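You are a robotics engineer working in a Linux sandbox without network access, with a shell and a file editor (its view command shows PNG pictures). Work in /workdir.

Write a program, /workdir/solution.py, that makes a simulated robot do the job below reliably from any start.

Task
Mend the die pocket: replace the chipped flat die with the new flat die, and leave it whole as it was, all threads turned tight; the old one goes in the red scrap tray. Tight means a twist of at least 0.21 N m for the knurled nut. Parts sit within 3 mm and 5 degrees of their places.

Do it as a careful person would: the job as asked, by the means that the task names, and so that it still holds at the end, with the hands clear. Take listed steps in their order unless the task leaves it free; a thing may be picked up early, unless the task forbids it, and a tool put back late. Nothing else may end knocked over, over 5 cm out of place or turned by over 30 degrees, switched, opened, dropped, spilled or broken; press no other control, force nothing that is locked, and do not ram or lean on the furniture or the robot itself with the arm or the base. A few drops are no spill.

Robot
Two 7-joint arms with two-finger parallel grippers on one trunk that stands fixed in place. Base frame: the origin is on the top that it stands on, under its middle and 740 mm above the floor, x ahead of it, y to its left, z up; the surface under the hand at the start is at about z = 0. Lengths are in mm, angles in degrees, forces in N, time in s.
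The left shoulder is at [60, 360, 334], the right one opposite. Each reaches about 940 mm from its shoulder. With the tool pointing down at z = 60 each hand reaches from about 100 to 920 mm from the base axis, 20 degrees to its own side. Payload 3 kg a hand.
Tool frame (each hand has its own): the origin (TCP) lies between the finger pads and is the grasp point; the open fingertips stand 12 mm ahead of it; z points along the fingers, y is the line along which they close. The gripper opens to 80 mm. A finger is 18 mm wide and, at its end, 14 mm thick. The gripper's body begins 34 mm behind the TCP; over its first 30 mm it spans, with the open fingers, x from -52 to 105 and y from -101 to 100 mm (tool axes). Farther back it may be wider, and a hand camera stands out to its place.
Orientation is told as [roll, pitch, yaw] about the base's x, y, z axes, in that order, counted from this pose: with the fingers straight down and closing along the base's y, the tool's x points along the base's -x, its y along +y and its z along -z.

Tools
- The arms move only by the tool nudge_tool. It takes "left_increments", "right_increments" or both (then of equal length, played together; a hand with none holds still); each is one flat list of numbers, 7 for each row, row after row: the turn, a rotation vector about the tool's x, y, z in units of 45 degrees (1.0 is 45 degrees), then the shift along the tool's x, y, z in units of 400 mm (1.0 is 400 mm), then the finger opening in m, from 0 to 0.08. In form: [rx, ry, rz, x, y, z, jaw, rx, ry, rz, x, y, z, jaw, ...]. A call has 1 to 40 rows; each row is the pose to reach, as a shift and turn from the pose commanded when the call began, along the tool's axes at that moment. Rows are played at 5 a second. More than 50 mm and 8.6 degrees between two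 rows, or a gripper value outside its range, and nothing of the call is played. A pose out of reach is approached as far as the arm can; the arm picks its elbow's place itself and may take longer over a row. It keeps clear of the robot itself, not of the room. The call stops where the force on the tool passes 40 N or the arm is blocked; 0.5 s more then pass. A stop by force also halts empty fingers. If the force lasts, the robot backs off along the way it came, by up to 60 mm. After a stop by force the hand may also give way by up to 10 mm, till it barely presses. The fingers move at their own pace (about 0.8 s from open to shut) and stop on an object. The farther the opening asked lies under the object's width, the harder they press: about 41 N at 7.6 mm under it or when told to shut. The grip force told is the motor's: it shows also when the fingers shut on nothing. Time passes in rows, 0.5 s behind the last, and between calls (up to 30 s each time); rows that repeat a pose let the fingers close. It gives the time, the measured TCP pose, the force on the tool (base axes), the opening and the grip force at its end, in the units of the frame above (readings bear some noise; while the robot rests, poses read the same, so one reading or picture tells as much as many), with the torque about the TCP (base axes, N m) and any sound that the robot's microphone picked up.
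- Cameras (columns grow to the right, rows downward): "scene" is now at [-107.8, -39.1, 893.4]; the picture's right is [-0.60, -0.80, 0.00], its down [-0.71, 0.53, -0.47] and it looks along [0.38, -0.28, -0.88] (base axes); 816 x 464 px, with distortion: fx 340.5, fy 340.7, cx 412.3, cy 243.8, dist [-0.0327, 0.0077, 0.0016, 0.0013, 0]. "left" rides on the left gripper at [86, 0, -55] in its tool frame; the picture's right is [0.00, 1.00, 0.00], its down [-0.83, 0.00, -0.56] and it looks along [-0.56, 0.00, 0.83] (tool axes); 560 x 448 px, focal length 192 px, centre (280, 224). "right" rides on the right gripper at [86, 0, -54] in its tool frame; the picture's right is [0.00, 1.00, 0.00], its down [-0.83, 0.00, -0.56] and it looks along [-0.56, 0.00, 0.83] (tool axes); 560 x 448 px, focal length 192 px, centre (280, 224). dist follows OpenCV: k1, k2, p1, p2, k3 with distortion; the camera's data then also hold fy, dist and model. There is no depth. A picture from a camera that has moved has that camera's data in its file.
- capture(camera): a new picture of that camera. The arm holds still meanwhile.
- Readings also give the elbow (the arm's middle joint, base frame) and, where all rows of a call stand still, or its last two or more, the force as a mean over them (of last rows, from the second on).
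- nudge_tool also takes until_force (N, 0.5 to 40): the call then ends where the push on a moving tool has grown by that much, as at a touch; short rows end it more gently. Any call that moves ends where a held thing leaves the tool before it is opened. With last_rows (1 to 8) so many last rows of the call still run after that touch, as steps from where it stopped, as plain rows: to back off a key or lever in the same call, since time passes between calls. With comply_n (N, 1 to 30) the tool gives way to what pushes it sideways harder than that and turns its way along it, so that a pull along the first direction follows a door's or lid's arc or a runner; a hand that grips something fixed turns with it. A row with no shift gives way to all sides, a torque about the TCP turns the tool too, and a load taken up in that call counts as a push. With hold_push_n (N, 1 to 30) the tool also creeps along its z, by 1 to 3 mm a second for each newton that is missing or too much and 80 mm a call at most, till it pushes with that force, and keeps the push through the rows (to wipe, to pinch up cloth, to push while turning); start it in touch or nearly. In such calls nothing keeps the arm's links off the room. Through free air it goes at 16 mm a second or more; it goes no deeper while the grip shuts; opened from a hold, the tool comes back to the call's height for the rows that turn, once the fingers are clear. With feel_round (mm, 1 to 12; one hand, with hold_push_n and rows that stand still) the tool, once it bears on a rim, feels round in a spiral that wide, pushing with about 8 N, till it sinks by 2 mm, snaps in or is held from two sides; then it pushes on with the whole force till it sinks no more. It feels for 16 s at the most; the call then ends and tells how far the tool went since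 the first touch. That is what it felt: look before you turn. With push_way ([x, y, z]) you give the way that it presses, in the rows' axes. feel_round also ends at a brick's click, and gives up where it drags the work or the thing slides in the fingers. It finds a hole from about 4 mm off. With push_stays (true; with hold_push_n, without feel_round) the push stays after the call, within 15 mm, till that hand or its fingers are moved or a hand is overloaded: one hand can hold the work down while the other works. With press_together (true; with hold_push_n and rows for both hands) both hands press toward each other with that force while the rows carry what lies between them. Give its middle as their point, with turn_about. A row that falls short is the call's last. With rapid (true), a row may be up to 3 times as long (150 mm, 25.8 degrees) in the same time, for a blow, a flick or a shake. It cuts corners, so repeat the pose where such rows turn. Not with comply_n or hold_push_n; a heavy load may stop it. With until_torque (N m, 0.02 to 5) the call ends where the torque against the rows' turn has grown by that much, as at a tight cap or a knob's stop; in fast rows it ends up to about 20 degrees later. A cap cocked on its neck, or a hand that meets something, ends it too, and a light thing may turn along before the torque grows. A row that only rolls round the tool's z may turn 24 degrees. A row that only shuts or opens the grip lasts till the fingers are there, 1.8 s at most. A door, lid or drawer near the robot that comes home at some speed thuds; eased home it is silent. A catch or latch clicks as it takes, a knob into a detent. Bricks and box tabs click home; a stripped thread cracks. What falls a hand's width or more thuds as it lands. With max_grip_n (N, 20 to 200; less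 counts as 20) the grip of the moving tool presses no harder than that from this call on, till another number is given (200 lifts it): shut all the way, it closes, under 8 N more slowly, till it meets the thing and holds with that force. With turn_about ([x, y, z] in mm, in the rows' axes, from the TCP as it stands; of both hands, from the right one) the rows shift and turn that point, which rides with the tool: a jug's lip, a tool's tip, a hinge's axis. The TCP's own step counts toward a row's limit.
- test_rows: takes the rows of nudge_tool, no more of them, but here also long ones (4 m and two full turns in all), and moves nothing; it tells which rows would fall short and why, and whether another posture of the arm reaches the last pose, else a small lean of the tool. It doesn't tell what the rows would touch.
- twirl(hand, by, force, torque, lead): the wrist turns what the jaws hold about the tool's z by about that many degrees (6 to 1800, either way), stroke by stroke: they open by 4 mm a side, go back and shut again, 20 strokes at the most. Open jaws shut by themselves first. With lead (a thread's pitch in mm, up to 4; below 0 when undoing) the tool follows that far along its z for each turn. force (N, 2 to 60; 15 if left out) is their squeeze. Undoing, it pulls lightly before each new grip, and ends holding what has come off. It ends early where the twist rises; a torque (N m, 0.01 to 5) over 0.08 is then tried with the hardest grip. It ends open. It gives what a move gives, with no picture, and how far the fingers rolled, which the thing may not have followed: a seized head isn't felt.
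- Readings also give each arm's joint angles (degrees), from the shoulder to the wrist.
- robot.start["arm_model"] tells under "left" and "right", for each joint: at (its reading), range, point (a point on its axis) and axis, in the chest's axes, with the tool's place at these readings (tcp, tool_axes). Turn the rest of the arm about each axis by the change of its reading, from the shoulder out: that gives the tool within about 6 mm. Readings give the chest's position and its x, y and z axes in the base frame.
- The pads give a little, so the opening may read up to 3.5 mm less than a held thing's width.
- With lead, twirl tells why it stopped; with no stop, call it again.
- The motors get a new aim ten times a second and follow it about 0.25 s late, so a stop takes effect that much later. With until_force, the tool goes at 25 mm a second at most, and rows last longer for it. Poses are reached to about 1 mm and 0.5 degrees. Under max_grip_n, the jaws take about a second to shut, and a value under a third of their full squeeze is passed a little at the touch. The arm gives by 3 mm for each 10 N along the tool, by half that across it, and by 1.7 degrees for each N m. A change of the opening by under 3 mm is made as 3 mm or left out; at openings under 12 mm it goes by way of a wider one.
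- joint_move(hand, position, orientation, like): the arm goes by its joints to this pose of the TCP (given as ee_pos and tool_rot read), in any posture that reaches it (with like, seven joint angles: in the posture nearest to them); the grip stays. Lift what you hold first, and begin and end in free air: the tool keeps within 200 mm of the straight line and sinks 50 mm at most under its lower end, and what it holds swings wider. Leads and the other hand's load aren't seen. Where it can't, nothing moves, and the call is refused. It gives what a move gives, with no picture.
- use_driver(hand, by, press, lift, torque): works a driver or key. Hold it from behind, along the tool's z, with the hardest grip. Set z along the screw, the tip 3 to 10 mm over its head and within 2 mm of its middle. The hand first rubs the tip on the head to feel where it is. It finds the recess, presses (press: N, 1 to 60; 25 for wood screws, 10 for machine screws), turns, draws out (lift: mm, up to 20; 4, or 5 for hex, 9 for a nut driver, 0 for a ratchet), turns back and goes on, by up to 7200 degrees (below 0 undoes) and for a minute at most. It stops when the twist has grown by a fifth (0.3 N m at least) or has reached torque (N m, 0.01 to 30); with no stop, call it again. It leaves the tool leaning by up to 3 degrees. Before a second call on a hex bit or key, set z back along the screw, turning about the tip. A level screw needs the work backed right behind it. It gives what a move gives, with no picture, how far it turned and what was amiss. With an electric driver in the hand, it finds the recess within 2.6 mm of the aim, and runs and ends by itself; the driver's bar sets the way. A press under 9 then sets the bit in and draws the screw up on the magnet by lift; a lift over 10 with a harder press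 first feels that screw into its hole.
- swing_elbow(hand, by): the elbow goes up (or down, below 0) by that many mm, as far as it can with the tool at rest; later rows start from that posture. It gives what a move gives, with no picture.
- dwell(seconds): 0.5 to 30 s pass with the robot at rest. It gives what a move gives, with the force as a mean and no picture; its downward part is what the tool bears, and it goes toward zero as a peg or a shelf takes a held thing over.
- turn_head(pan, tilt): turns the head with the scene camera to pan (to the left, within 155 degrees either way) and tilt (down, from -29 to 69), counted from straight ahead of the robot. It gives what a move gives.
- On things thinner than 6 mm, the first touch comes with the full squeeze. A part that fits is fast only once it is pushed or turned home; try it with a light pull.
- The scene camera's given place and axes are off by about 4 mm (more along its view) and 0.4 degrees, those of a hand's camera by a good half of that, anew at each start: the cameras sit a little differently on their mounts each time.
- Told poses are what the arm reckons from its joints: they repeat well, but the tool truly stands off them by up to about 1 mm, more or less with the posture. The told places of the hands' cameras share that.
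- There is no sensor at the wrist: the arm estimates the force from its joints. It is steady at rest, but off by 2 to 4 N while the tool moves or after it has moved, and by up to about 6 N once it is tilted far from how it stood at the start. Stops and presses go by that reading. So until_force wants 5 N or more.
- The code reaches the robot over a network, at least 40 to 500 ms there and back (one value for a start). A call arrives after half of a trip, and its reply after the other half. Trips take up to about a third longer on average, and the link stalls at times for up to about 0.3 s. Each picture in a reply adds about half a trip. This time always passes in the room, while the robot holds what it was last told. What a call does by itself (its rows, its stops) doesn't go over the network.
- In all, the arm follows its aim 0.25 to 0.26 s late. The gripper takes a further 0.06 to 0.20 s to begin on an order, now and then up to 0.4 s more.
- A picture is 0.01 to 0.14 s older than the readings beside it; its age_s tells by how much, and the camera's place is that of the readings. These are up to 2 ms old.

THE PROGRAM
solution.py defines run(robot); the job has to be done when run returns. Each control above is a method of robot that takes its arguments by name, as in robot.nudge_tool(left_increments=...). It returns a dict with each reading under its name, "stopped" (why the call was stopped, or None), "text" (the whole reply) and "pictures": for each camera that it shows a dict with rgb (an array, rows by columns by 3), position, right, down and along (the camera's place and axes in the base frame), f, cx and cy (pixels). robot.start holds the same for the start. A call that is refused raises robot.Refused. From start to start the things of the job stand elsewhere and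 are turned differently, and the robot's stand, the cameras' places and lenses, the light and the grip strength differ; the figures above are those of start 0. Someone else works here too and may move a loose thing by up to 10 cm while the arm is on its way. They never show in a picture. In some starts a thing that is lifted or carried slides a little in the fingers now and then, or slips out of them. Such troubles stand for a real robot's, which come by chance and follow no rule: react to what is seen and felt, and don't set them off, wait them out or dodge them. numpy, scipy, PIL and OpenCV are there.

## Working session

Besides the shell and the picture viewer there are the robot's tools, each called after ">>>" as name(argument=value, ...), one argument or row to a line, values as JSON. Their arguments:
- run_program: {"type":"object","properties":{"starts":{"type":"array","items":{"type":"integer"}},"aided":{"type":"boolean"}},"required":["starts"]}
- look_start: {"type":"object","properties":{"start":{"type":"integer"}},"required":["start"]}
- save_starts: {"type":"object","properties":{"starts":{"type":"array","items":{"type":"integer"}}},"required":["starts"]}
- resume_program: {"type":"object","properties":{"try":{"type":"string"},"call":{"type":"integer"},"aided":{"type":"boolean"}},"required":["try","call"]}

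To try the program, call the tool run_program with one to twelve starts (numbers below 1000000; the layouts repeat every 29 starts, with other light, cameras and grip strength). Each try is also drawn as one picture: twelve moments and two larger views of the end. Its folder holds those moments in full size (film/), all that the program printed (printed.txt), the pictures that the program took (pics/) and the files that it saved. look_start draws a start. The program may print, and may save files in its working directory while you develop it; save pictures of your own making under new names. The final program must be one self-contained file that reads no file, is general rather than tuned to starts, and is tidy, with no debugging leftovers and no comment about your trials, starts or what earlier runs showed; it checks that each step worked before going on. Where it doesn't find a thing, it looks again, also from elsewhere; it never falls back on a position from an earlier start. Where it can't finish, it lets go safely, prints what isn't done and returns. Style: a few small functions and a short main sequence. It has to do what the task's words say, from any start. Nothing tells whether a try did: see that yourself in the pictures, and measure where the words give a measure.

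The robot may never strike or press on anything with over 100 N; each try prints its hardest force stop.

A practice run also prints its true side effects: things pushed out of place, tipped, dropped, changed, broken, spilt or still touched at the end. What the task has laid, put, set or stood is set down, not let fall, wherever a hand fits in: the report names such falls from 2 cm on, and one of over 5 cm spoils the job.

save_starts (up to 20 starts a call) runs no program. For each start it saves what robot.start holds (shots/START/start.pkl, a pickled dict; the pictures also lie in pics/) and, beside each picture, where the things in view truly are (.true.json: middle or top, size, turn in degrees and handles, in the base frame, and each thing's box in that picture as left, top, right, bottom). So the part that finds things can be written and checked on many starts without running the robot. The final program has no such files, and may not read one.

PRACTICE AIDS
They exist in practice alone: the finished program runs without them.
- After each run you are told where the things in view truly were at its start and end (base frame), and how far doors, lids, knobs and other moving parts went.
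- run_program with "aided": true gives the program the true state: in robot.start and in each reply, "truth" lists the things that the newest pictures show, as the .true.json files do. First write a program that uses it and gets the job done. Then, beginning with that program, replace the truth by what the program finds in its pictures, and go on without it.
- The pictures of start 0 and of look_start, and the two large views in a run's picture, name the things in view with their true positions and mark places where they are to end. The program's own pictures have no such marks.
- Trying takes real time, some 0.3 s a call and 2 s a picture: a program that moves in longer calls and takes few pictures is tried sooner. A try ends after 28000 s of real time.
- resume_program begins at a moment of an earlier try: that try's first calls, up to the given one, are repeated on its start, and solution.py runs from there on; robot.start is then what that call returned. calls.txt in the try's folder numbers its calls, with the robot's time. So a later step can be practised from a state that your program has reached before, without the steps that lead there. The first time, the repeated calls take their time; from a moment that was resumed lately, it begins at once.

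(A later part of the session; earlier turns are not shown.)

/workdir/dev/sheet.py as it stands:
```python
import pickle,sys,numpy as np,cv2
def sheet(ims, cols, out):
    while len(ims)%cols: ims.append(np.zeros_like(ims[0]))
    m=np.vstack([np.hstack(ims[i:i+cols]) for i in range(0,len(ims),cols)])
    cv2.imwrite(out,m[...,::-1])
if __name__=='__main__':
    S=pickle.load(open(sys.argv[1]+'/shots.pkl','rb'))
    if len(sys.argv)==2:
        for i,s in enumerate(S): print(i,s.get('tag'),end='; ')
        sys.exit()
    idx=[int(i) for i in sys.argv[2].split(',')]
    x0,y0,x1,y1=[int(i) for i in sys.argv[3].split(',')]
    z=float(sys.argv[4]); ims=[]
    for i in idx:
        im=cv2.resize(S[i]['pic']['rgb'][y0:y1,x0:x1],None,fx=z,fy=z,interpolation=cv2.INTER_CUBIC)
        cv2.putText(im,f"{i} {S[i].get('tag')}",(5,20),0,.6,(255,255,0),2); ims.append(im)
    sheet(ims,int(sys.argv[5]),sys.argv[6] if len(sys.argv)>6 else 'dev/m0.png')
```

>>> run_program(
  starts=[2,6,19,20,21,24,26,9],
  aided=true,
)

```text
start 2: the program ran to its end; ended at 121 s after 108 calls; force stops 0; side effects: none; picture: runs/014_start2/film.png
truly, at the start (base frame, mm): die pocket middle [318.0, -126.0, 37.0], turned -40.0 degrees; flat die middle [320.0, -303.0, 17.0], turned 129.0 degrees; die clamp middle [304.0, -92.0, 56.0], turned -40.0 degrees; die clamp middle [355.0, -134.0, 56.0], turned -40.0 degrees; knurled nut middle [303.0, -93.0, 70.0], turned -40.0 degrees; knurled nut middle [354.0, -135.0, 70.0], turned -40.0 degrees; chipped flat die middle [315.0, -131.0, 33.0], turned -40.0 degrees; red scrap tray top [400.0, 130.0, 4.0], turned -90.0 degrees; leaflet middle [631.0, -172.0, 133.0], turned -94.0 degrees; scrap tray middle [400.0,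 130.0, 15.0], turned -90.0 degrees; job card middle [660.0, 320.0, 0.0], turned -103.0 degrees
truly, at the end (base frame, mm): die pocket middle [318.0, -126.0, 37.0], turned -40.0 degrees; flat die middle [306.0, -247.0, 17.0], turned 135.0 degrees; die clamp middle [304.0, -92.0, 56.0], turned -40.0 degrees; die clamp middle [355.0, -134.0, 56.0], turned -40.0 degrees; knurled nut middle [303.0, -93.0, 70.0], turned -40.0 degrees; knurled nut middle [354.0, -135.0, 70.0], turned -40.0 degrees; chipped flat die middle [315.0, -131.0, 33.0], turned -40.0 degrees; red scrap tray top [400.0, 130.0, 4.0], turned -90.0 degrees; leaflet middle [631.0, -172.0, 133.0], turned -94.0 degrees; scrap tray middle [400.0, 130.0, 15.0], turned -90.0 degrees
far t 8.9 [320.0, -303.0, 17.0] 129.0 0 in hand [-196.9   55.2  282.8] gap 80.0
over t 11.0 [320.0, -303.0, 17.0] 129.0 0 in hand [ -1.   -0.3 133. ] gap 80.0
near t 12.3 [310.0, -244.0, 17.0] 127.0 0 in hand [53.5 30.5 53.3] gap 60.0
over t 13.6 [310.0, -244.0, 17.0] 127.0 0 in hand [ 1.000e-01 -1.000e+00  1.322e+02] gap 80.0
near t 14.7 [310.0, -244.0, 17.0] 127.0 0 in hand [ 0.5  0.3 53.6] gap 60.0
up t 19.7 [310.0, -246.0, 108.0] 127.0 0 in hand [-1.3 -0.3 11.9] gap 19.9
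carried t 25.2 [311.0, -245.0, 44.0] 127.0 0 in hand [-1.4  0.  12.1] gap 19.9
over t 30.6 [311.0, -245.0, 17.0] 127.0 0 in hand [  0.7  -0.2 133.6] gap 80.0
near t 32.4 [311.0, -245.0, 17.0] 127.0 0 in hand [-0.9  0.4 52.8] gap 59.9
up t 37.4 [311.0, -245.0, 107.0] 127.0 0 in hand [ 0.  -0.  13.1] gap 19.9
carried t 42.9 [311.0, -245.0, 43.0] 127.0 0 in hand [ 0.2  0.2 12.7] gap 19.9
over t 48.1 [311.0, -245.0, 17.0] 127.0 0 in hand [ -0.2   0.3 133.2] gap 80.0
near t 49.6 [311.0, -245.0, 17.0] 127.0 0 in hand [-0.5 -0.8 52.7] gap 59.9
up t 54.7 [311.0, -245.0, 108.0] 127.0 0 in hand [-0.9  0.2 12.4] gap 19.9
carried t 60.2 [312.0, -246.0, 43.0] 127.0 0 in hand [-0.9 -0.3 12.4] gap 19.9
over t 65.3 [311.0, -245.0, 17.0] 127.0 0 in hand [  1.8   0.3 132.8] gap 80.0
near t 66.5 [311.0, -245.0, 17.0] 127.0 0 in hand [ 0.4  0.2 53.7] gap 59.9
  STOP stopped in row 6 (left hand): the held thing left the tool; the commanded pose is now the measured one [ 311.6 -244.9   75.8] t 70.6 False
up t 70.6 [305.0, -246.0, 17.0] 135.0 0 in hand [ 3.5 -6.1 58.8] gap 0.0
over t 72.2 [305.0, -246.0, 17.0] 135.0 0 in hand [ 4.000e-01 -1.000e-01  1.334e+02] gap 80.0
near t 73.6 [305.0, -246.0, 17.0] 135.0 0 in hand [-0.6  0.1 52.2] gap 60.0
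up t 78.3 [305.0, -245.0, 105.0] 135.0 0 in hand [-0.   0.4 13.4] gap 19.9
carried t 83.7 [304.0, -245.0, 42.0] 135.0 0 in hand [ 0.5 -0.  13.6] gap 19.9
over t 88.9 [305.0, -246.0, 17.0] 135.0 0 in hand [ -1.   -0.  132.7] gap 80.0
near t 90.0 [305.0, -246.0, 17.0] 135.0 0 in hand [-0.1  0.9 54.1] gap 59.9
up t 95.0 [306.0, -247.0, 107.0] 135.0 0 in hand [-1.4 -0.1 12.9] gap 19.9
carried t 100.5 [306.0, -247.0, 43.0] 135.0 0 in hand [-0.8  0.1 12.1] gap 19.9
over t 105.9 [306.0, -246.0, 17.0] 135.0 0 in hand [ -0.    1.  132.7] gap 80.0
near t 107.0 [306.0, -246.0, 17.0] 135.0 0 in hand [ 1.   0.7 53.4] gap 59.9
up t 111.8 [306.0, -246.0, 107.0] 135.0 0 in hand [-0.5 -0.5 12.6] gap 19.9
carried t 117.4 [307.0, -247.0, 42.0] 135.0 0 in hand [-0.4 -0.  12.8] gap 19.9

start 6: the program ran to its end; ended at 159 s after 126 calls; force stops 0; side effects: none; picture: runs/014_start6/film.png
truly, at the start (base frame, mm): die pocket middle [317.0, -73.0, 37.0], turned -40.0 degrees; flat die middle [448.0, -219.0, 17.0], turned -180.0 degrees; die clamp middle [303.0, -38.0, 56.0], turned -40.0 degrees; die clamp middle [353.0, -81.0, 56.0], turned -40.0 degrees; knurled nut middle [303.0, -39.0, 70.0], turned -40.0 degrees; knurled nut middle [353.0, -82.0, 70.0], turned -40.0 degrees; chipped flat die middle [313.0, -77.0, 33.0], turned -40.0 degrees; red scrap tray top [400.0, 180.0, 4.0], turned -90.0 degrees; leaflet middle [588.0, 39.0, 133.0], turned -96.0 degrees; scrap tray middle [400.0, 180.0, 15.0], turned -90.0 degrees; job card middle [660.0, 370.0, 0.0], turned -103.0 degrees
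truly, at the end (base frame, mm): die pocket middle [317.0, -73.0, 37.0], turned -40.0 degrees; flat die middle [448.0, -215.0, 17.0], turned -180.0 degrees; die clamp middle [303.0, -38.0, 56.0], turned -40.0 degrees; die clamp middle [353.0, -81.0, 56.0], turned -40.0 degrees; knurled nut middle [303.0, -39.0, 70.0], turned -40.0 degrees; knurled nut middle [353.0, -82.0, 70.0], turned -40.0 degrees; chipped flat die middle [313.0, -77.0, 33.0], turned -40.0 degrees; red scrap tray top [400.0, 180.0, 4.0], turned -90.0 degrees; leaflet middle [588.0, 39.0, 133.0], turned -96.0 degrees; scrap tray middle [400.0, 180.0, 15.0], turned -90.0 degrees
d [-1.000e-01 -1.000e+00  1.339e+02] gap 80.0
near t 14.4 [448.0, -219.0, 17.0] -180.0 0 in hand [ 0.5 -0.7 53. ] gap 60.0
up t 19.7 [447.0, -218.0, 107.0] -180.0 0 in hand [-0.9 -0.1 12.6] gap 20.0
carried t 25.4 [448.0, -218.0, 42.0] -180.0 0 in hand [-0.1 -0.7 13.2] gap 20.0
over t 30.9 [448.0, -218.0, 17.0] -180.0 0 in hand [4.000e-01 1.000e-01 1.329e+02] gap 80.0
near t 32.3 [448.0, -218.0, 17.0] -180.0 0 in hand [ 0.2  0.  53.6] gap 60.0
up t 37.8 [446.0, -218.0, 107.0] -180.0 0 in hand [-1.5 -0.  12.9] gap 20.0
carried t 43.5 [447.0, -217.0, 41.0] -180.0 0 in hand [-0.5 -1.2 13.2] gap 20.0
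over t 49.1 [448.0, -217.0, 17.0] -180.0 0 in hand [ -0.   -0.8 133.2] gap 80.0
near t 50.5 [448.0, -217.0, 17.0] -180.0 0 in hand [ 0.2  0.7 52.8] gap 60.0
up t 55.6 [447.0, -217.0, 106.0] 180.0 0 in hand [-0.7 -0.4 13.1] gap 20.0
carried t 61.3 [448.0, -216.0, 35.0] 180.0 1 in hand [ 0.2 -0.6 19.9] gap 19.7
over t 67.6 [449.0, -218.0, 17.0] 180.0 0 in hand [  1.2   1.5 133.2] gap 79.8
near t 69.1 [449.0, -218.0, 17.0] 180.0 0 in hand [ 0.2 -0.3 52.9] gap 59.7
up t 75.7 [449.0, -218.0, 108.0] -180.0 0 in hand [ 0.1 -0.6 13. ] gap 20.0
carried t 81.6 [448.0, -217.0, 42.0] -180.0 0 in hand [-0.8 -0.8 13. ] gap 20.0
over t 86.7 [448.0, -218.0, 17.0] -180.0 0 in hand [1.000e-01 1.200e+00 1.334e+02] gap 80.0
near t 88.3 [448.0, -218.0, 17.0] -180.0 0 in hand [ 0.3 -0.6 52.9] gap 60.0
up t 93.5 [448.0, -217.0, 107.0] -180.0 0 in hand [-0.1 -0.4 12.9] gap 20.0
carried t 99.2 [448.0, -217.0, 42.0] -180.0 0 in hand [-0.3 -1.3 12.8] gap 20.0
over t 104.7 [448.0, -217.0, 17.0] -180.0 0 in hand [  0.3  -0.4 133.4] gap 80.0
near t 106.2 [448.0, -217.0, 17.0] -180.0 0 in hand [ 0.5 -0.  52.8] gap 60.0
up t 112.8 [448.0, -216.0, 108.0] -180.0 0 in hand [ 0.4 -1.1 12. ] gap 20.0
carried t 118.6 [447.0, -217.0, 39.0] -180.0 0 in hand [-0.7 -0.6 16.1] gap 20.0
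over t 124.1 [449.0, -217.0, 17.0] 180.0 0 in hand [  1.5  -0.5 133.1] gap 80.0
near t 125.6 [449.0, -217.0, 17.0] 180.0 0 in hand [ 0.9 -0.3 53.4] gap 60.0
up t 130.9 [447.0, -217.0, 106.0] -180.0 0 in hand [-1.5 -0.5 12.9] gap 20.0
carried t 136.6 [448.0, -217.0, 42.0] -180.0 0 in hand [-1.1 -0.4 13.1] gap 20.0
over t 142.1 [448.0, -216.0, 17.0] -180.0 0 in hand [ -0.3  -1.3 132.9] gap 80.0
near t 143.5 [448.0, -216.0, 17.0] -180.0 0 in hand [ 0.1 -0.7 54.1] gap 60.0
up t 149.2 [447.0, -214.0, 107.0] -180.0 0 in hand [-0.7 -1.1 12.4] gap 20.0
carried t 154.9 [448.0, -216.0, 42.0] -180.0 0 in hand [-0.  -0.5 13. ] gap 20.0

start 19: the program crashed; ended at 0 s after 1 calls; force stops 0; side effects: none; picture: runs/014_start19/film.png
truly, at the start (base frame, mm): die pocket middle [438.0, -118.0, 37.0], turned -147.0 degrees; flat die middle [287.0, -205.0, 17.0], turned -156.0 degrees; die clamp middle [475.0, -114.0, 56.0], turned -147.0 degrees; die clamp middle [420.0, -150.0, 56.0], turned -147.0 degrees; knurled nut middle [475.0, -113.0, 70.0], turned -147.0 degrees; knurled nut middle [419.0, -150.0, 70.0], turned -147.0 degrees; chipped flat die middle [435.0, -113.0, 33.0], turned -147.0 degrees; red scrap tray top [400.0, 130.0, 4.0], turned -90.0 degrees; leaflet middle [644.0, -44.0, 133.0], turned -89.0 degrees; scrap tray middle [400.0, 130.0, 15.0], turned -90.0 degrees; job card middle [660.0, 320.0, 0.0], turned -103.0 degrees
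truly, at the end (base frame, mm): die pocket middle [438.0, -118.0, 37.0], turned -147.0 degrees; flat die middle [287.0, -205.0, 17.0], turned -156.0 degrees; die clamp middle [475.0, -114.0, 56.0], turned -147.0 degrees; die clamp middle [420.0, -150.0, 56.0], turned -147.0 degrees; knurled nut middle [475.0, -113.0, 70.0], turned -147.0 degrees; knurled nut middle [419.0, -150.0, 70.0], turned -147.0 degrees; chipped flat die middle [435.0, -113.0, 33.0], turned -147.0 degrees; red scrap tray top [400.0, 130.0, 4.0], turned -90.0 degrees; leaflet middle [644.0, -44.0, 133.0], turned -89.0 degrees; scrap tray middle [400.0, 130.0, 15.0], turned -90.0 degrees; job card middle [660.0, 320.0, 0.0], turned -103.0 degrees
Traceback (most recent call last):
  File "solution.py", line 22, in run
    A.go([*A.p[:2], 380], quiet=True); r = A.go([350, -650, 380], down(-45), quiet=True)
    ~~~~^^^^^^^^^^^^^^^^^^^^^^^^^^^^^
  File "/workdir/dev/lib.py", line 28, in go
    r = s.take(s.robot.nudge_tool(**{s.hand+'_increments': [float(v) for r in rows for v in r]}, **kw))
               ~~~~~~~~~~~~~~~~~~^^^^^^^^^^^^^^^^^^^^^^^^^^^^^^^^^^^^^^^^^^^^^^^^^^^^^^^^^^^^^^^^^^^^^
Refused: 0.08020000000000001 is not a number from 0 to 0.08

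start 20: the program ran to its end; ended at 150 s after 119 calls; force stops 0; side effects: none; picture: runs/014_start20/film.png
truly, at the start (base frame, mm): die pocket middle [192.0, -110.0, 37.0], turned -123.0 degrees; flat die middle [369.0, -200.0, 17.0], turned -81.0 degrees; die clamp middle [224.0, -91.0, 56.0], turned -123.0 degrees; die clamp middle [188.0, -147.0, 56.0], turned -123.0 degrees; knurled nut middle [223.0, -91.0, 70.0], turned -123.0 degrees; knurled nut middle [187.0, -146.0, 70.0], turned -123.0 degrees; chipped flat die middle [186.0, -107.0, 33.0], turned -123.0 degrees; red scrap tray top [400.0, 80.0, 4.0], turned -90.0 degrees; leaflet middle [572.0, -240.0, 133.0], turned -80.0 degrees; job card middle [660.0, 270.0, 0.0], turned -103.0 degrees; scrap tray middle [400.0, 80.0, 15.0], turned -90.0 degrees
truly, at the end (base frame, mm): die pocket middle [192.0, -110.0, 37.0], turned -123.0 degrees; flat die middle [347.0, -200.0, 10.0], turned -84.0 degrees; die clamp middle [224.0, -91.0, 56.0], turned -123.0 degrees; die clamp middle [188.0, -147.0, 56.0], turned -123.0 degrees; knurled nut middle [223.0, -91.0, 70.0], turned -123.0 degrees; knurled nut middle [187.0, -146.0, 70.0], turned -123.0 degrees; chipped flat die middle [186.0, -107.0, 33.0], turned -123.0 degrees; red scrap tray top [400.0, 80.0, 4.0], turned -90.0 degrees; leaflet middle [572.0, -240.0, 133.0], turned -80.0 degrees; scrap tray middle [400.0, 80.0, 15.0], turned -90.0 degrees
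arried t 25.0 [369.0, -199.0, 43.0] -81.0 0 in hand [ 1.1 -0.5 12.4] gap 19.9
over t 30.8 [367.0, -200.0, 17.0] -81.0 0 in hand [  0.3  -2.1 132.8] gap 79.8
near t 32.3 [367.0, -200.0, 17.0] -81.0 0 in hand [-0.1  0.3 53.5] gap 59.8
up t 37.8 [366.0, -200.0, 106.0] -81.0 0 in hand [ 0.4 -0.3 13.4] gap 19.9
carried t 43.8 [366.0, -200.0, 42.0] -81.0 0 in hand [ 0.8 -1.2 13.7] gap 19.9
over t 49.5 [366.0, -200.0, 17.0] -81.0 0 in hand [  1.4   1.2 133.6] gap 79.8
near t 51.1 [366.0, -200.0, 17.0] -81.0 0 in hand [-0.7 -0.6 53.4] gap 59.8
  STOP stopped in row 6 (left hand): the held thing left the tool; the commanded pose is now the measured one [ 365.8 -200.    79.5] t 55.8 False
up t 55.8 [348.0, -201.0, 10.0] -84.0 90 in hand [  1.5 -18.   69.4] gap 0.0
over t 57.3 [348.0, -201.0, 10.0] -84.0 90 in hand [ -0.2  -0.7 140.5] gap 80.0
near t 58.9 [348.0, -201.0, 10.0] -84.0 90 in hand [ 0.1  0.5 59.2] gap 60.1
up t 64.7 [348.0, -201.0, 99.0] -84.0 90 in hand [ 0.  -0.3  6.6] gap 33.8
carried t 70.7 [348.0, -201.0, 35.0] -84.0 90 in hand [ 0.  -0.4  6.5] gap 33.8
over t 76.8 [347.0, -201.0, 10.0] -84.0 90 in hand [  0.3  -0.8 139.8] gap 79.8
near t 78.2 [347.0, -201.0, 10.0] -84.0 90 in hand [ 0.1  0.6 60.8] gap 59.8
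up t 83.7 [346.0, -201.0, 99.0] -84.0 90 in hand [-0.2 -0.1  6.2] gap 33.8
carried t 89.7 [346.0, -201.0, 35.0] -84.0 90 in hand [ 0.3 -0.6  5.9] gap 33.8
over t 95.4 [347.0, -200.0, 10.0] -84.0 90 in hand [  0.7   1.  139.6] gap 79.8
near t 96.8 [347.0, -200.0, 10.0] -84.0 90 in hand [ 0.4  0.3 60.5] gap 59.8
up t 102.4 [347.0, -201.0, 101.0] -84.0 90 in hand [-1.1 -0.1  5.3] gap 33.8
carried t 108.5 [347.0, -200.0, 36.0] -84.0 90 in hand [-0.5 -0.5  4.6] gap 33.8
over t 114.6 [346.0, -201.0, 10.0] -84.0 90 in hand [ -0.8  -1.6 140. ] gap 79.8
near t 116.2 [346.0, -201.0, 10.0] -84.0 90 in hand [-0.3  0.6 60.1] gap 59.8
up t 121.8 [346.0, -200.0, 101.0] -84.0 90 in hand [-0.1 -0.2  4.9] gap 33.8
carried t 127.8 [344.0, -200.0, 10.0] -84.0 90 in hand [ 1.6 -1.9 33.4] gap 33.8
  STOP stopped in row 1 (left hand): the held thing left the tool; the commanded pose is now the measured one [ 345.5 -200.5   38.8] t 128.7 False
over t 133.0 [347.0, -200.0, 10.0] -84.0 90 in hand [-1.000e-01  3.300e+00  1.397e+02] gap 79.8
near t 134.4 [347.0, -200.0, 10.0] -84.0 90 in hand [-0.1 -0.2 60.1] gap 59.6
up t 139.8 [346.0, -200.0, 100.0] -84.0 90 in hand [ 0.1 -0.7  6.1] gap 33.8
carried t 145.7 [346.0, -199.0, 34.0] -84.0 90 in hand [ 0.2 -1.   6.2] gap 33.8

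start 21: the program ran to its end; ended at 156 s after 126 calls; force stops 0; side effects: none; picture: runs/014_start21/film.png
truly, at the start (base frame, mm): die pocket middle [200.0, -127.0, 37.0], turned -112.0 degrees; flat die middle [336.0, -127.0, 17.0], turned -25.0 degrees; die clamp middle [228.0, -102.0, 56.0], turned -112.0 degrees; die clamp middle [204.0, -164.0, 56.0], turned -112.0 degrees; knurled nut middle [228.0, -102.0, 70.0], turned -112.0 degrees; knurled nut middle [203.0, -163.0, 70.0], turned -112.0 degrees; chipped flat die middle [195.0, -124.0, 33.0], turned -112.0 degrees; red scrap tray top [400.0, 180.0, 4.0], turned -90.0 degrees; leaflet middle [609.0, -98.0, 133.0], turned -103.0 degrees; scrap tray middle [400.0, 180.0, 15.0], turned -90.0 degrees; job card middle [660.0, 370.0, 0.0], turned -103.0 degrees
truly, at the end (base frame, mm): die pocket middle [200.0, -127.0, 37.0], turned -112.0 degrees; flat die middle [337.0, -125.0, 17.0], turned -25.0 degrees; die clamp middle [228.0, -102.0, 56.0], turned -112.0 degrees; die clamp middle [204.0, -164.0, 56.0], turned -112.0 degrees; knurled nut middle [228.0, -102.0, 70.0], turned -112.0 degrees; knurled nut middle [203.0, -163.0, 70.0], turned -112.0 degrees; chipped flat die middle [195.0, -124.0, 33.0], turned -112.0 degrees; red scrap tray top [400.0, 180.0, 4.0], turned -90.0 degrees; leaflet middle [609.0, -98.0, 133.0], turned -103.0 degrees; scrap tray middle [400.0, 180.0, 15.0], turned -90.0 degrees
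, 17.0] -25.0 0 in hand [1.000e-01 1.800e+00 1.329e+02] gap 80.0
near t 12.6 [336.0, -127.0, 17.0] -25.0 0 in hand [ 0.4 -0.9 53.1] gap 60.1
up t 18.0 [336.0, -126.0, 108.0] -25.0 0 in hand [-0.5  0.3 12. ] gap 19.9
carried t 23.8 [336.0, -127.0, 43.0] -25.0 0 in hand [ 0.2 -0.1 12.5] gap 19.9
over t 29.3 [336.0, -127.0, 17.0] -25.0 0 in hand [-3.000e-01  1.000e-01  1.338e+02] gap 80.0
near t 30.8 [336.0, -127.0, 17.0] -25.0 0 in hand [-0.1 -0.  53.6] gap 59.9
up t 36.4 [335.0, -126.0, 107.0] -25.0 0 in hand [ 0.5 -0.3 12.7] gap 19.9
carried t 42.2 [336.0, -127.0, 42.0] -25.0 0 in hand [ 0.7  0.3 12.5] gap 19.9
over t 47.8 [335.0, -127.0, 17.0] -25.0 0 in hand [  1.   -0.2 132.6] gap 80.0
near t 49.1 [335.0, -127.0, 17.0] -25.0 0 in hand [ 0.   1.5 54.4] gap 59.9
up t 54.5 [336.0, -127.0, 108.0] -25.0 0 in hand [-0.6 -0.2 11.7] gap 19.9
carried t 60.3 [334.0, -128.0, 43.0] -25.0 0 in hand [ 0.2 -0.  11.6] gap 19.9
over t 65.9 [336.0, -127.0, 17.0] -25.0 0 in hand [ -1.7   2.1 132.9] gap 80.0
near t 67.3 [336.0, -127.0, 17.0] -25.0 0 in hand [ 0.3  0.6 53.7] gap 59.9
up t 72.5 [336.0, -126.0, 107.0] -25.0 0 in hand [ 0.3  0.4 12.5] gap 19.9
carried t 78.3 [336.0, -127.0, 42.0] -25.0 0 in hand [-0.2 -0.1 13.1] gap 19.9
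over t 84.0 [336.0, -126.0, 17.0] -25.0 0 in hand [  0.4   1.3 133.1] gap 80.0
near t 85.5 [336.0, -126.0, 17.0] -25.0 0 in hand [ 0.2 -0.3 52.9] gap 59.9
up t 90.7 [337.0, -126.0, 106.0] -25.0 0 in hand [-0.6  0.3 13.3] gap 19.9
carried t 96.5 [336.0, -126.0, 42.0] -25.0 0 in hand [ 0.1  0.3 13.1] gap 19.9
over t 102.1 [337.0, -126.0, 17.0] -25.0 0 in hand [ -1.    1.2 132.9] gap 80.0
near t 103.4 [337.0, -126.0, 17.0] -25.0 0 in hand [ 0.4 -0.7 54. ] gap 59.9
up t 108.8 [337.0, -126.0, 108.0] -25.0 0 in hand [-0.4  0.2 11.5] gap 19.9
carried t 114.6 [337.0, -125.0, 43.0] -25.0 0 in hand [ 0.3  0.4 12. ] gap 19.9
over t 120.2 [337.0, -126.0, 17.0] -25.0 0 in hand [  0.5  -1.  132.8] gap 80.0
near t 121.6 [337.0, -126.0, 17.0] -25.0 0 in hand [-1.8  0.3 53.8] gap 59.9
up t 127.2 [336.0, -126.0, 107.0] -25.0 0 in hand [ 0.6 -0.1 12.5] gap 19.9
carried t 133.0 [336.0, -126.0, 43.0] -25.0 0 in hand [ 0.5 -0.  12.7] gap 19.9
over t 138.6 [337.0, -125.0, 17.0] -25.0 0 in hand [-1.000e-01  1.600e+00  1.335e+02] gap 80.0
near t 140.2 [337.0, -125.0, 17.0] -25.0 0 in hand [-0.3 -0.4 52.4] gap 59.9
up t 145.4 [336.0, -124.0, 107.0] -25.0 0 in hand [ 0.3  0.  13.2] gap 19.9
carried t 151.2 [336.0, -125.0, 42.0] -25.0 0 in hand [ 1.  -0.4 12.2] gap 19.9

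start 24: the program crashed; ended at 0 s after 1 calls; force stops 0; side effects: none; picture: runs/014_start24/film.png
truly, at the start (base frame, mm): die pocket middle [89.0, -133.0, 37.0], turned -95.0 degrees; flat die middle [333.0, -121.0, 17.0], turned -157.0 degrees; die clamp middle [109.0, -102.0, 56.0], turned -95.0 degrees; die clamp middle [102.0, -168.0, 56.0], turned -95.0 degrees; knurled nut middle [108.0, -102.0, 70.0], turned -95.0 degrees; knurled nut middle [101.0, -168.0, 70.0], turned -95.0 degrees; chipped flat die middle [83.0, -133.0, 33.0], turned -95.0 degrees; red scrap tray top [350.0, 130.0, 4.0], turned -90.0 degrees; leaflet middle [548.0, -12.0, 133.0], turned -96.0 degrees; scrap tray middle [350.0, 130.0, 15.0], turned -90.0 degrees; leaflet middle [891.0, -120.0, 133.0], turned 90.0 degrees
truly, at the end (base frame, mm): die pocket middle [89.0, -133.0, 37.0], turned -95.0 degrees; flat die middle [333.0, -121.0, 17.0], turned -157.0 degrees; die clamp middle [109.0, -102.0, 56.0], turned -95.0 degrees; die clamp middle [102.0, -168.0, 56.0], turned -95.0 degrees; knurled nut middle [108.0, -102.0, 70.0], turned -95.0 degrees; knurled nut middle [101.0, -168.0, 70.0], turned -95.0 degrees; chipped flat die middle [83.0, -133.0, 33.0], turned -95.0 degrees; red scrap tray top [350.0, 130.0, 4.0], turned -90.0 degrees; leaflet middle [548.0, -12.0, 133.0], turned -96.0 degrees; scrap tray middle [350.0, 130.0, 15.0], turned -90.0 degrees; leaflet middle [891.0, -120.0, 133.0], turned 90.0 degrees
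Traceback (most recent call last):
  File "solution.py", line 22, in run
    A.go([*A.p[:2], 380], quiet=True); r = A.go([350, -650, 380], down(-45), quiet=True)
    ~~~~^^^^^^^^^^^^^^^^^^^^^^^^^^^^^
  File "/workdir/dev/lib.py", line 28, in go
    r = s.take(s.robot.nudge_tool(**{s.hand+'_increments': [float(v) for r in rows for v in r]}, **kw))
               ~~~~~~~~~~~~~~~~~~^^^^^^^^^^^^^^^^^^^^^^^^^^^^^^^^^^^^^^^^^^^^^^^^^^^^^^^^^^^^^^^^^^^^^
Refused: 0.08009999999999999 is not a number from 0 to 0.08

start 26: the program ran to its end; ended at 177 s after 126 calls; force stops 0; side effects: none; picture: runs/014_start26/film.png
truly, at the start (base frame, mm): die pocket middle [209.0, -135.0, 37.0], turned -91.0 degrees; flat die middle [382.0, -118.0, 17.0], turned -38.0 degrees; die clamp middle [226.0, -103.0, 56.0], turned -91.0 degrees; die clamp middle [225.0, -169.0, 56.0], turned -91.0 degrees; knurled nut middle [225.0, -103.0, 70.0], turned -91.0 degrees; knurled nut middle [224.0, -168.0, 70.0], turned -91.0 degrees; chipped flat die middle [203.0, -135.0, 33.0], turned -91.0 degrees; red scrap tray top [400.0, 180.0, 4.0], turned -90.0 degrees; leaflet middle [571.0, -144.0, 133.0], turned -85.0 degrees; scrap tray middle [400.0, 180.0, 15.0], turned -90.0 degrees; leaflet middle [941.0, -70.0, 133.0], turned 90.0 degrees
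truly, at the end (base frame, mm): die pocket middle [209.0, -135.0, 37.0], turned -91.0 degrees; flat die middle [382.0, -119.0, 17.0], turned -37.0 degrees; die clamp middle [226.0, -103.0, 56.0], turned -91.0 degrees; die clamp middle [225.0, -169.0, 56.0], turned -91.0 degrees; knurled nut middle [225.0, -103.0, 70.0], turned -91.0 degrees; knurled nut middle [224.0, -168.0, 70.0], turned -91.0 degrees; chipped flat die middle [203.0, -135.0, 33.0], turned -91.0 degrees; red scrap tray top [400.0, 180.0, 4.0], turned -90.0 degrees; leaflet middle [571.0, -144.0, 133.0], turned -85.0 degrees; scrap tray middle [400.0, 180.0, 15.0], turned -90.0 degrees
] gap 60.0
up t 20.4 [382.0, -117.0, 106.0] -38.0 0 in hand [ 0.6  0.3 14. ] gap 19.8
carried t 26.8 [382.0, -118.0, 42.0] -38.0 0 in hand [ 0.4  0.2 13.7] gap 19.8
over t 33.1 [381.0, -117.0, 17.0] -38.0 0 in hand [  2.4   0.3 133.9] gap 80.0
near t 34.9 [381.0, -117.0, 17.0] -38.0 0 in hand [-0.4 -0.4 52.1] gap 60.0
up t 40.8 [382.0, -117.0, 107.0] -38.0 0 in hand [-0.8  0.5 12.5] gap 19.8
carried t 47.2 [381.0, -119.0, 17.0] -37.0 0 in hand [-0.3 -0.4 41.2] gap 19.8
  STOP stopped in row 1 (left hand): the held thing left the tool; the commanded pose is now the measured one [ 381.1 -117.3   52.5] t 48.4 False
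over t 53.1 [381.0, -119.0, 17.0] -37.0 0 in hand [ -0.9  -0.3 132.2] gap 80.0
near t 54.7 [381.0, -119.0, 17.0] -37.0 0 in hand [-0.3 -0.4 53.5] gap 60.0
up t 60.9 [381.0, -119.0, 107.0] -37.0 0 in hand [ 0.1  0.2 12.9] gap 19.8
carried t 67.3 [381.0, -119.0, 44.0] -37.0 0 in hand [ 0.4  0.5 11.7] gap 19.8
over t 73.8 [381.0, -119.0, 17.0] -37.0 0 in hand [-1.00e-01  3.00e-01  1.33e+02] gap 80.0
near t 75.6 [381.0, -119.0, 17.0] -37.0 0 in hand [ 1.  -0.1 53.4] gap 60.0
up t 81.8 [381.0, -120.0, 107.0] -37.0 0 in hand [-0.7 -0.4 12.4] gap 19.8
carried t 88.3 [382.0, -120.0, 42.0] -37.0 0 in hand [-1.3  0.3 13.1] gap 19.8
over t 94.6 [382.0, -119.0, 17.0] -37.0 0 in hand [  0.7   1.1 133.8] gap 80.0
near t 96.5 [382.0, -119.0, 17.0] -37.0 0 in hand [-0.1 -0.7 53.1] gap 60.0
up t 102.6 [382.0, -119.0, 106.0] -37.0 0 in hand [-0.5 -0.  13.2] gap 19.8
carried t 109.0 [382.0, -119.0, 42.0] -37.0 0 in hand [ 0.1  0.6 13.4] gap 19.8
over t 115.5 [382.0, -119.0, 17.0] -37.0 0 in hand [ -0.    0.9 132.9] gap 80.0
near t 117.2 [382.0, -119.0, 17.0] -37.0 0 in hand [-1.  -0.  53.5] gap 60.0
up t 123.4 [382.0, -118.0, 108.0] -37.0 0 in hand [ 0.4  0.4 12.5] gap 19.8
carried t 129.8 [382.0, -119.0, 43.0] -37.0 0 in hand [-0.   0.2 12.4] gap 19.8
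over t 136.3 [382.0, -119.0, 17.0] -37.0 0 in hand [ -0.2  -0.6 133.8] gap 80.0
near t 138.2 [382.0, -119.0, 17.0] -37.0 0 in hand [ 0.3  0.7 52.8] gap 60.0
up t 144.1 [382.0, -119.0, 106.0] -37.0 0 in hand [ 0.5 -0.  13.4] gap 19.8
carried t 150.6 [382.0, -119.0, 41.0] -37.0 0 in hand [ 0.6  0.1 13.9] gap 19.8
over t 156.9 [382.0, -119.0, 17.0] -37.0 0 in hand [ -0.2  -0.2 133.3] gap 80.0
near t 158.8 [382.0, -119.0, 17.0] -37.0 0 in hand [ 0.1  1.  53.1] gap 60.0
up t 165.4 [382.0, -119.0, 108.0] -37.0 0 in hand [-0.3  0.  12. ] gap 19.8
carried t 171.9 [382.0, -119.0, 43.0] -37.0 0 in hand [ 0.1  0.3 12.4] gap 19.8

start 9: the program crashed; ended at 0 s after 1 calls; force stops 0; side effects: none; picture: runs/014_start9/film.png
truly, at the start (base frame, mm): die pocket middle [97.0, -150.0, 37.0], turned -72.0 degrees; flat die middle [409.0, -42.0, 17.0], turned -10.0 degrees; die clamp middle [103.0, -114.0, 56.0], turned -72.0 degrees; die clamp middle [123.0, -176.0, 56.0], turned -72.0 degrees; knurled nut middle [102.0, -114.0, 70.0], turned -72.0 degrees; knurled nut middle [122.0, -177.0, 70.0], turned -72.0 degrees; chipped flat die middle [91.0, -152.0, 33.0], turned -72.0 degrees; red scrap tray top [400.0, 180.0, 4.0], turned -90.0 degrees; leaflet middle [622.0, -110.0, 133.0], turned -94.0 degrees
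truly, at the end (base frame, mm): die pocket middle [97.0, -150.0, 37.0], turned -72.0 degrees; flat die middle [409.0, -42.0, 17.0], turned -10.0 degrees; die clamp middle [103.0, -114.0, 56.0], turned -72.0 degrees; die clamp middle [123.0, -176.0, 56.0], turned -72.0 degrees; knurled nut middle [102.0, -114.0, 70.0], turned -72.0 degrees; knurled nut middle [122.0, -177.0, 70.0], turned -72.0 degrees; chipped flat die middle [91.0, -152.0, 33.0], turned -72.0 degrees; red scrap tray top [400.0, 180.0, 4.0], turned -90.0 degrees; leaflet middle [622.0, -110.0, 133.0], turned -94.0 degrees
Traceback (most recent call last):
  File "solution.py", line 22, in run
    A.go([*A.p[:2], 380], quiet=True); r = A.go([350, -650, 380], down(-45), quiet=True)
    ~~~~^^^^^^^^^^^^^^^^^^^^^^^^^^^^^
  File "/workdir/dev/lib.py", line 28, in go
    r = s.take(s.robot.nudge_tool(**{s.hand+'_increments': [float(v) for r in rows for v in r]}, **kw))
               ~~~~~~~~~~~~~~~~~~^^^^^^^^^^^^^^^^^^^^^^^^^^^^^^^^^^^^^^^^^^^^^^^^^^^^^^^^^^^^^^^^^^^^^
Refused: 0.08009999999999999 is not a number from 0 to 0.08
```

```bash
cd /workdir && python - <<'E'
import pickle,numpy as np,cv2,sys
sys.path.insert(0,'dev')
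from sheet import sheet
np.set_printoptions(suppress=True,precision=2,linewidth=200)
s=pickle.load(open('shots/0/start.pkl','rb'))
print(s['arm_model']['left'] if not isinstance(s['arm_model']['left'],dict) else {k:v for k,v in s['arm_model']['left'].items()})
print({k:v for k,v in s['pictures']['scene'].items() if k!='rgb'})
ims=[]
for i in range(40):
    s=pickle.load(open(f'shots/{i}/start.pkl','rb'))
    out=[]
    for c in ('scene','left','right'):
        rgb=s['pictures'][c]['rgb'].astype(float)+1
        a=np.log(rgb[...,0]/rgb[...,1]); b=np.log(rgb[...,2]/rgb[...,1])
        m=(a>.1)&(a<.5)&(b<-.15)&(b>-.7)
        w=np.median(rgb[m],0)
        g=np.median(rgb[410:440,100:460].reshape(-1,3),0) if c!='scene' else np.median(rgb[(rgb.min(2)>np.percentile(rgb.min(2),92))],0)
        out.append('%s a%.2f b%.2f f%.2f | white %s a%.2f b%.2f'%(w.astype(int),np.log(w[0]/w[1]),np.log(w[2]/w[1]),m.mean(),int(g[1]),np.log(g[0]/g[1]),np.log(g[2]/g[1])))
    print(i,' || '.join(out))
    if i<30: ims.append(cv2.resize(s['pictures']['scene']['rgb'],None,fx=.45,fy=.45,interpolation=cv2.INTER_AREA))
sheet(ims,5,'dev/m0.png')
E
```

```text
{'at': [23.13, 12.88, 4.25, 104.39, -0.95, 62.76, 27.91], 'range': [[-164.0, 164.0], [-99.0, 99.0], [-164.0, 164.0], [6.0, 174.0], [-164.0, 164.0], [-33.0, 179.0], [-209.0, 119.0]], 'point': [[60.0, 360.0, 0.0], [60.0, 360.0, 0.0], [124.8, 332.3, 308.1], [196.1, 295.2, 289.7], [532.4, 119.9, 187.4], [532.4, 119.9, 187.4], [610.2, 78.8, 80.4]], 'axis': [[0.0, 0.0, -1.0], [0.3929, 0.9196, 0.0], [-0.205, 0.0876, -0.9748], [0.4582, 0.8887, -0.0165], [-0.7868, 0.4142, 0.4576], [0.465, 0.8853, -0.0017], [0.0007, 0.0016, 1.0]], 'slides': [False, False, False, False, False, False, False], 'tcp': [610.1, 78.7, -19.6], 'tool_axes': [[-1.0, -0.0034, 0.0007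], [-0.0034, 1.0, -0.0016], [-0.0007, -0.0016, -1.0]]}
{'position': array([-107.8,  -39.1,  893.4]), 'right': array([-0.6, -0.8,  0. ]), 'down': array([-0.71,  0.53, -0.47]), 'along': array([ 0.38, -0.28, -0.88]), 'f': 340.5, 'cx': 412.3, 'cy': 243.8, 'fy': 340.7, 'dist': array([-0.03,  0.01,  0.  ,  0.  ,  0.  ]), 'model': 'radial', 'age_s': 0.033}
0 [117  90  60] a0.26 b-0.41 f0.25 | white 211 a0.04 b-0.05 || [125  98  68] a0.24 b-0.37 f0.31 | white 157 a0.06 b-0.06 || [138 110  77] a0.23 b-0.36 f0.49 | white 171 a0.04 b-0.05
1 [138 116  84] a0.17 b-0.32 f0.22 | white 242 a-0.04 b0.02 || [127 106  77] a0.18 b-0.32 f0.31 | white 138 a0.02 b-0.04 || [119 100  73] a0.17 b-0.31 f0.33 | white 140 a-0.02 b-0.01
2 [135 105  69] a0.25 b-0.42 f0.32 | white 245 a0.02 b-0.04 || [152 119  81] a0.24 b-0.38 f0.38 | white 190 a0.07 b-0.09 || [130  99  64] a0.27 b-0.44 f0.49 | white 172 a0.07 b-0.11
3 [101  81  57] a0.22 b-0.35 f0.28 | white 188 a0.01 b-0.01 || [118  96  71] a0.21 b-0.30 f0.27 | white 133 a0.02 b-0.03 || [113  93  67] a0.19 b-0.33 f0.34 | white 128 a0.00 b-0.03
4 [110  93  69] a0.17 b-0.30 f0.20 | white 218 a-0.04 b0.04 || [110  92  69] a0.18 b-0.29 f0.32 | white 140 a0.00 b0.00 || [117  95  70] a0.21 b-0.31 f0.38 | white 138 a0.01 b0.00
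5 [105  86  57] a0.20 b-0.41 f0.22 | white 200 a-0.02 b-0.05 || [113  91  62] a0.22 b-0.38 f0.34 | white 115 a0.04 b-0.10 || [104  84  56] a0.21 b-0.41 f0.28 | white 105 a0.04 b-0.10
6 [134 112  81] a0.18 b-0.32 f0.31 | white 235 a-0.02 b0.01 || [138 118  88] a0.16 b-0.29 f0.28 | white 167 a-0.02 b0.00 || [221 192 146] a0.14 b-0.27 f0.40 | white 239 a-0.04 b0.00
7 [145 110  73] a0.28 b-0.41 f0.25 | white 236 a0.05 b-0.07 || [174 138  98] a0.23 b-0.34 f0.07 | white 175 a0.07 b-0.08 || [148 114  79] a0.26 b-0.37 f0.46 | white 154 a0.07 b-0.06
8 [125 100  70] a0.22 b-0.36 f0.31 | white 239 a0.00 b-0.03 || [118  96  69] a0.21 b-0.33 f0.37 | white 152 a0.02 b-0.03 || [135 113  83] a0.18 b-0.31 f0.44 | white 160 a-0.01 b-0.02
9 [109  90  64] a0.19 b-0.34 f0.26 | white 209 a-0.03 b-0.00 || [129 104  74] a0.22 b-0.34 f0.38 | white 149 a0.01 b-0.06 || [137 113  87] a0.19 b-0.26 f0.36 | white 166 a-0.02 b0.04
10 [117  94  67] a0.22 b-0.34 f0.24 | white 226 a0.00 b0.00 || [128 105  77] a0.20 b-0.31 f0.36 | white 153 a0.02 b-0.02 || [135 105  75] a0.25 b-0.34 f0.35 | white 146 a0.07 b-0.06
11 [107  86  61] a0.22 b-0.34 f0.30 | white 221 a0.00 b0.00 || [125 101  75] a0.21 b-0.30 f0.30 | white 189 a0.02 b0.00 || [132 106  78] a0.22 b-0.31 f0.31 | white 195 a0.01 b0.00
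12 [112  87  60] a0.25 b-0.37 f0.21 | white 194 a0.03 b-0.03 || [112  89  62] a0.23 b-0.36 f0.22 | white 131 a0.04 b-0.07 || [130 102  71] a0.24 b-0.36 f0.35 | white 154 a0.05 b-0.07
13 [108  88  62] a0.20 b-0.35 f0.32 | white 192 a-0.01 b-0.01 || [117  98  72] a0.18 b-0.31 f0.34 | white 145 a-0.01 b-0.02 || [119  97  70] a0.20 b-0.33 f0.35 | white 138 a0.01 b-0.04
14 [136 112  78] a0.19 b-0.36 f0.22 | white 242 a-0.02 b0.00 || [138 108  73] a0.25 b-0.39 f0.27 | white 163 a0.06 b-0.08 || [146 119  84] a0.20 b-0.35 f0.43 | white 178 a0.01 b-0.03
15 [127 102  71] a0.22 b-0.36 f0.26 | white 225 a0.00 b-0.02 || [117  96  68] a0.20 b-0.34 f0.38 | white 141 a0.03 b-0.04 || [157 124  88] a0.24 b-0.34 f0.35 | white 183 a0.04 b-0.06
16 [115  91  60] a0.23 b-0.42 f0.22 | white 218 a0.02 b-0.07 || [116  92  62] a0.23 b-0.39 f0.40 | white 144 a0.05 b-0.09 || [116  92  63] a0.23 b-0.38 f0.41 | white 146 a0.03 b-0.09
17 [120  92  64] a0.27 b-0.36 f0.22 | white 219 a0.04 b-0.02 || [145 112  79] a0.26 b-0.35 f0.40 | white 145 a0.09 b-0.06 || [159 128  91] a0.22 b-0.34 f0.41 | white 181 a0.03 b-0.03
18 [149 125  94] a0.18 b-0.29 f0.25 | white 250 a-0.04 b0.02 || [141 122  93] a0.14 b-0.27 f0.29 | white 162 a-0.04 b0.02 || [138 114  83] a0.19 b-0.32 f0.45 | white 142 a0.01 b-0.03
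19 [113  93  67] a0.19 b-0.33 f0.29 | white 237 a-0.02 b0.01 || [144 119  87] a0.19 b-0.31 f0.32 | white 165 a0.00 b-0.04 || [110  89  62] a0.21 b-0.36 f0.44 | white 121 a0.02 b-0.06
20 [131 103  70] a0.24 b-0.39 f0.23 | white 256 a0.00 b-0.01 || [154 125  87] a0.21 b-0.36 f0.34 | white 171 a0.02 b-0.07 || [145 117  82] a0.21 b-0.36 f0.38 | white 160 a0.03 b-0.06
21 [110  94  70] a0.16 b-0.29 f0.28 | white 210 a-0.06 b0.02 || [125 105  80] a0.17 b-0.27 f0.33 | white 146 a-0.02 b0.01 || [135 112  83] a0.19 b-0.30 f0.42 | white 162 a-0.01 b0.00
22 [99 88 63] a0.12 b-0.33 f0.18 | white 219 a-0.09 b0.01 || [121 108  81] a0.11 b-0.29 f0.26 | white 158 a-0.08 b0.01 || [131 114  86] a0.14 b-0.28 f0.46 | white 177 a-0.05 b0.02
23 [130 106  76] a0.20 b-0.33 f0.29 | white 225 a-0.01 b-0.01 || [110  91  66] a0.19 b-0.32 f0.37 | white 129 a0.02 b-0.03 || [141 114  81] a0.21 b-0.34 f0.32 | white 156 a0.01 b-0.06
24 [113  95  67] a0.17 b-0.35 f0.21 | white 232 a-0.04 b-0.00 || [130 105  74] a0.21 b-0.35 f0.31 | white 141 a0.02 b-0.06 || [135 109  75] a0.21 b-0.37 f0.47 | white 154 a0.02 b-0.07
25 [113  91  65] a0.22 b-0.34 f0.24 | white 243 a-0.00 b0.01 || [124  99  73] a0.23 b-0.30 f0.24 | white 164 a0.05 b-0.03 || [120  96  70] a0.22 b-0.32 f0.40 | white 160 a0.03 b-0.03
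26 [109  86  59] a0.24 b-0.38 f0.20 | white 215 a0.01 b-0.03 || [125 100  68] a0.22 b-0.39 f0.32 | white 162 a0.03 b-0.08 || [122  93  62] a0.27 b-0.41 f0.37 | white 140 a0.08 b-0.11
27 [100  79  55] a0.24 b-0.36 f0.27 | white 203 a0.01 b-0.00 || [144 116  81] a0.22 b-0.36 f0.32 | white 174 a0.01 b-0.04 || [145 116  84] a0.22 b-0.32 f0.41 | white 182 a0.02 b-0.01
28 [117  94  69] a0.22 b-0.31 f0.23 | white 219 a0.00 b0.02 || [121 102  78] a0.17 b-0.27 f0.29 | white 143 a-0.03 b0.03 || [106  90  72] a0.16 b-0.22 f0.32 | white 142 a-0.04 b0.05
29 [132 105  75] a0.23 b-0.34 f0.26 | white 246 a0.01 b-0.00 || [114  94  68] a0.19 b-0.32 f0.31 | white 131 a0.01 b-0.02 || [114  94  68] a0.19 b-0.32 f0.50 | white 131 a0.01 b-0.04
30 [117  92  58] a0.24 b-0.46 f0.22 | white 217 a0.01 b-0.10 || [105  85  55] a0.21 b-0.44 f0.31 | white 127 a0.02 b-0.12 || [140 109  71] a0.25 b-0.43 f0.42 | white 158 a0.05 b-0.12
31 [117  93  65] a0.23 b-0.36 f0.26 | white 217 a0.01 b-0.02 || [118  96  69] a0.21 b-0.33 f0.36 | white 147 a0.03 b-0.03 || [107  92  67] a0.15 b-0.32 f0.47 | white 149 a-0.04 b0.00
32 [104  82  57] a0.24 b-0.36 f0.29 | white 184 a0.01 b-0.02 || [115  95  71] a0.19 b-0.29 f0.30 | white 130 a0.00 b-0.02 || [117  96  71] a0.20 b-0.30 f0.41 | white 135 a-0.01 b-0.03
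33 [125 100  70] a0.22 b-0.36 f0.31 | white 215 a0.00 b-0.02 || [124 106  78] a0.16 b-0.31 f0.27 | white 153 a-0.03 b-0.02 || [127 104  74] a0.20 b-0.34 f0.30 | white 134 a0.01 b-0.05
34 [99 80 57] a0.21 b-0.34 f0.28 | white 162 a-0.01 b0.01 || [112  91  64] a0.21 b-0.35 f0.34 | white 107 a0.04 b-0.07 || [125 100  70] a0.22 b-0.36 f0.28 | white 132 a0.03 b-0.06
35 [119 102  79] a0.15 b-0.26 f0.18 | white 233 a-0.05 b0.06 || [161 137 105] a0.16 b-0.27 f0.26 | white 186 a-0.01 b0.02 || [127 107  80] a0.17 b-0.29 f0.45 | white 162 a-0.01 b0.02
36 [118  97  68] a0.20 b-0.36 f0.35 | white 211 a-0.03 b-0.01 || [123  99  70] a0.22 b-0.35 f0.29 | white 149 a0.03 b-0.04 || [128 109  81] a0.16 b-0.30 f0.42 | white 166 a-0.04 b-0.01
37 [108  90  65] a0.18 b-0.33 f0.18 | white 224 a-0.04 b0.03 || [116  93  65] a0.22 b-0.36 f0.35 | white 152 a0.01 b-0.02 || [113  91  65] a0.22 b-0.34 f0.53 | white 143 a0.00 b-0.02
38 [112  87  57] a0.25 b-0.42 f0.33 | white 188 a0.04 b-0.08 || [119  96  64] a0.21 b-0.41 f0.33 | white 135 a0.04 b-0.11 || [134 111  76] a0.19 b-0.38 f0.42 | white 149 a-0.01 b-0.11
39 [91 78 57] a0.15 b-0.31 f0.21 | white 193 a-0.06 b0.04 || [113  98  74] a0.14 b-0.28 f0.36 | white 124 a-0.02 b-0.01 || [105  85  62] a0.21 b-0.32 f0.36 | white 117 a0.02 b-0.03
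```

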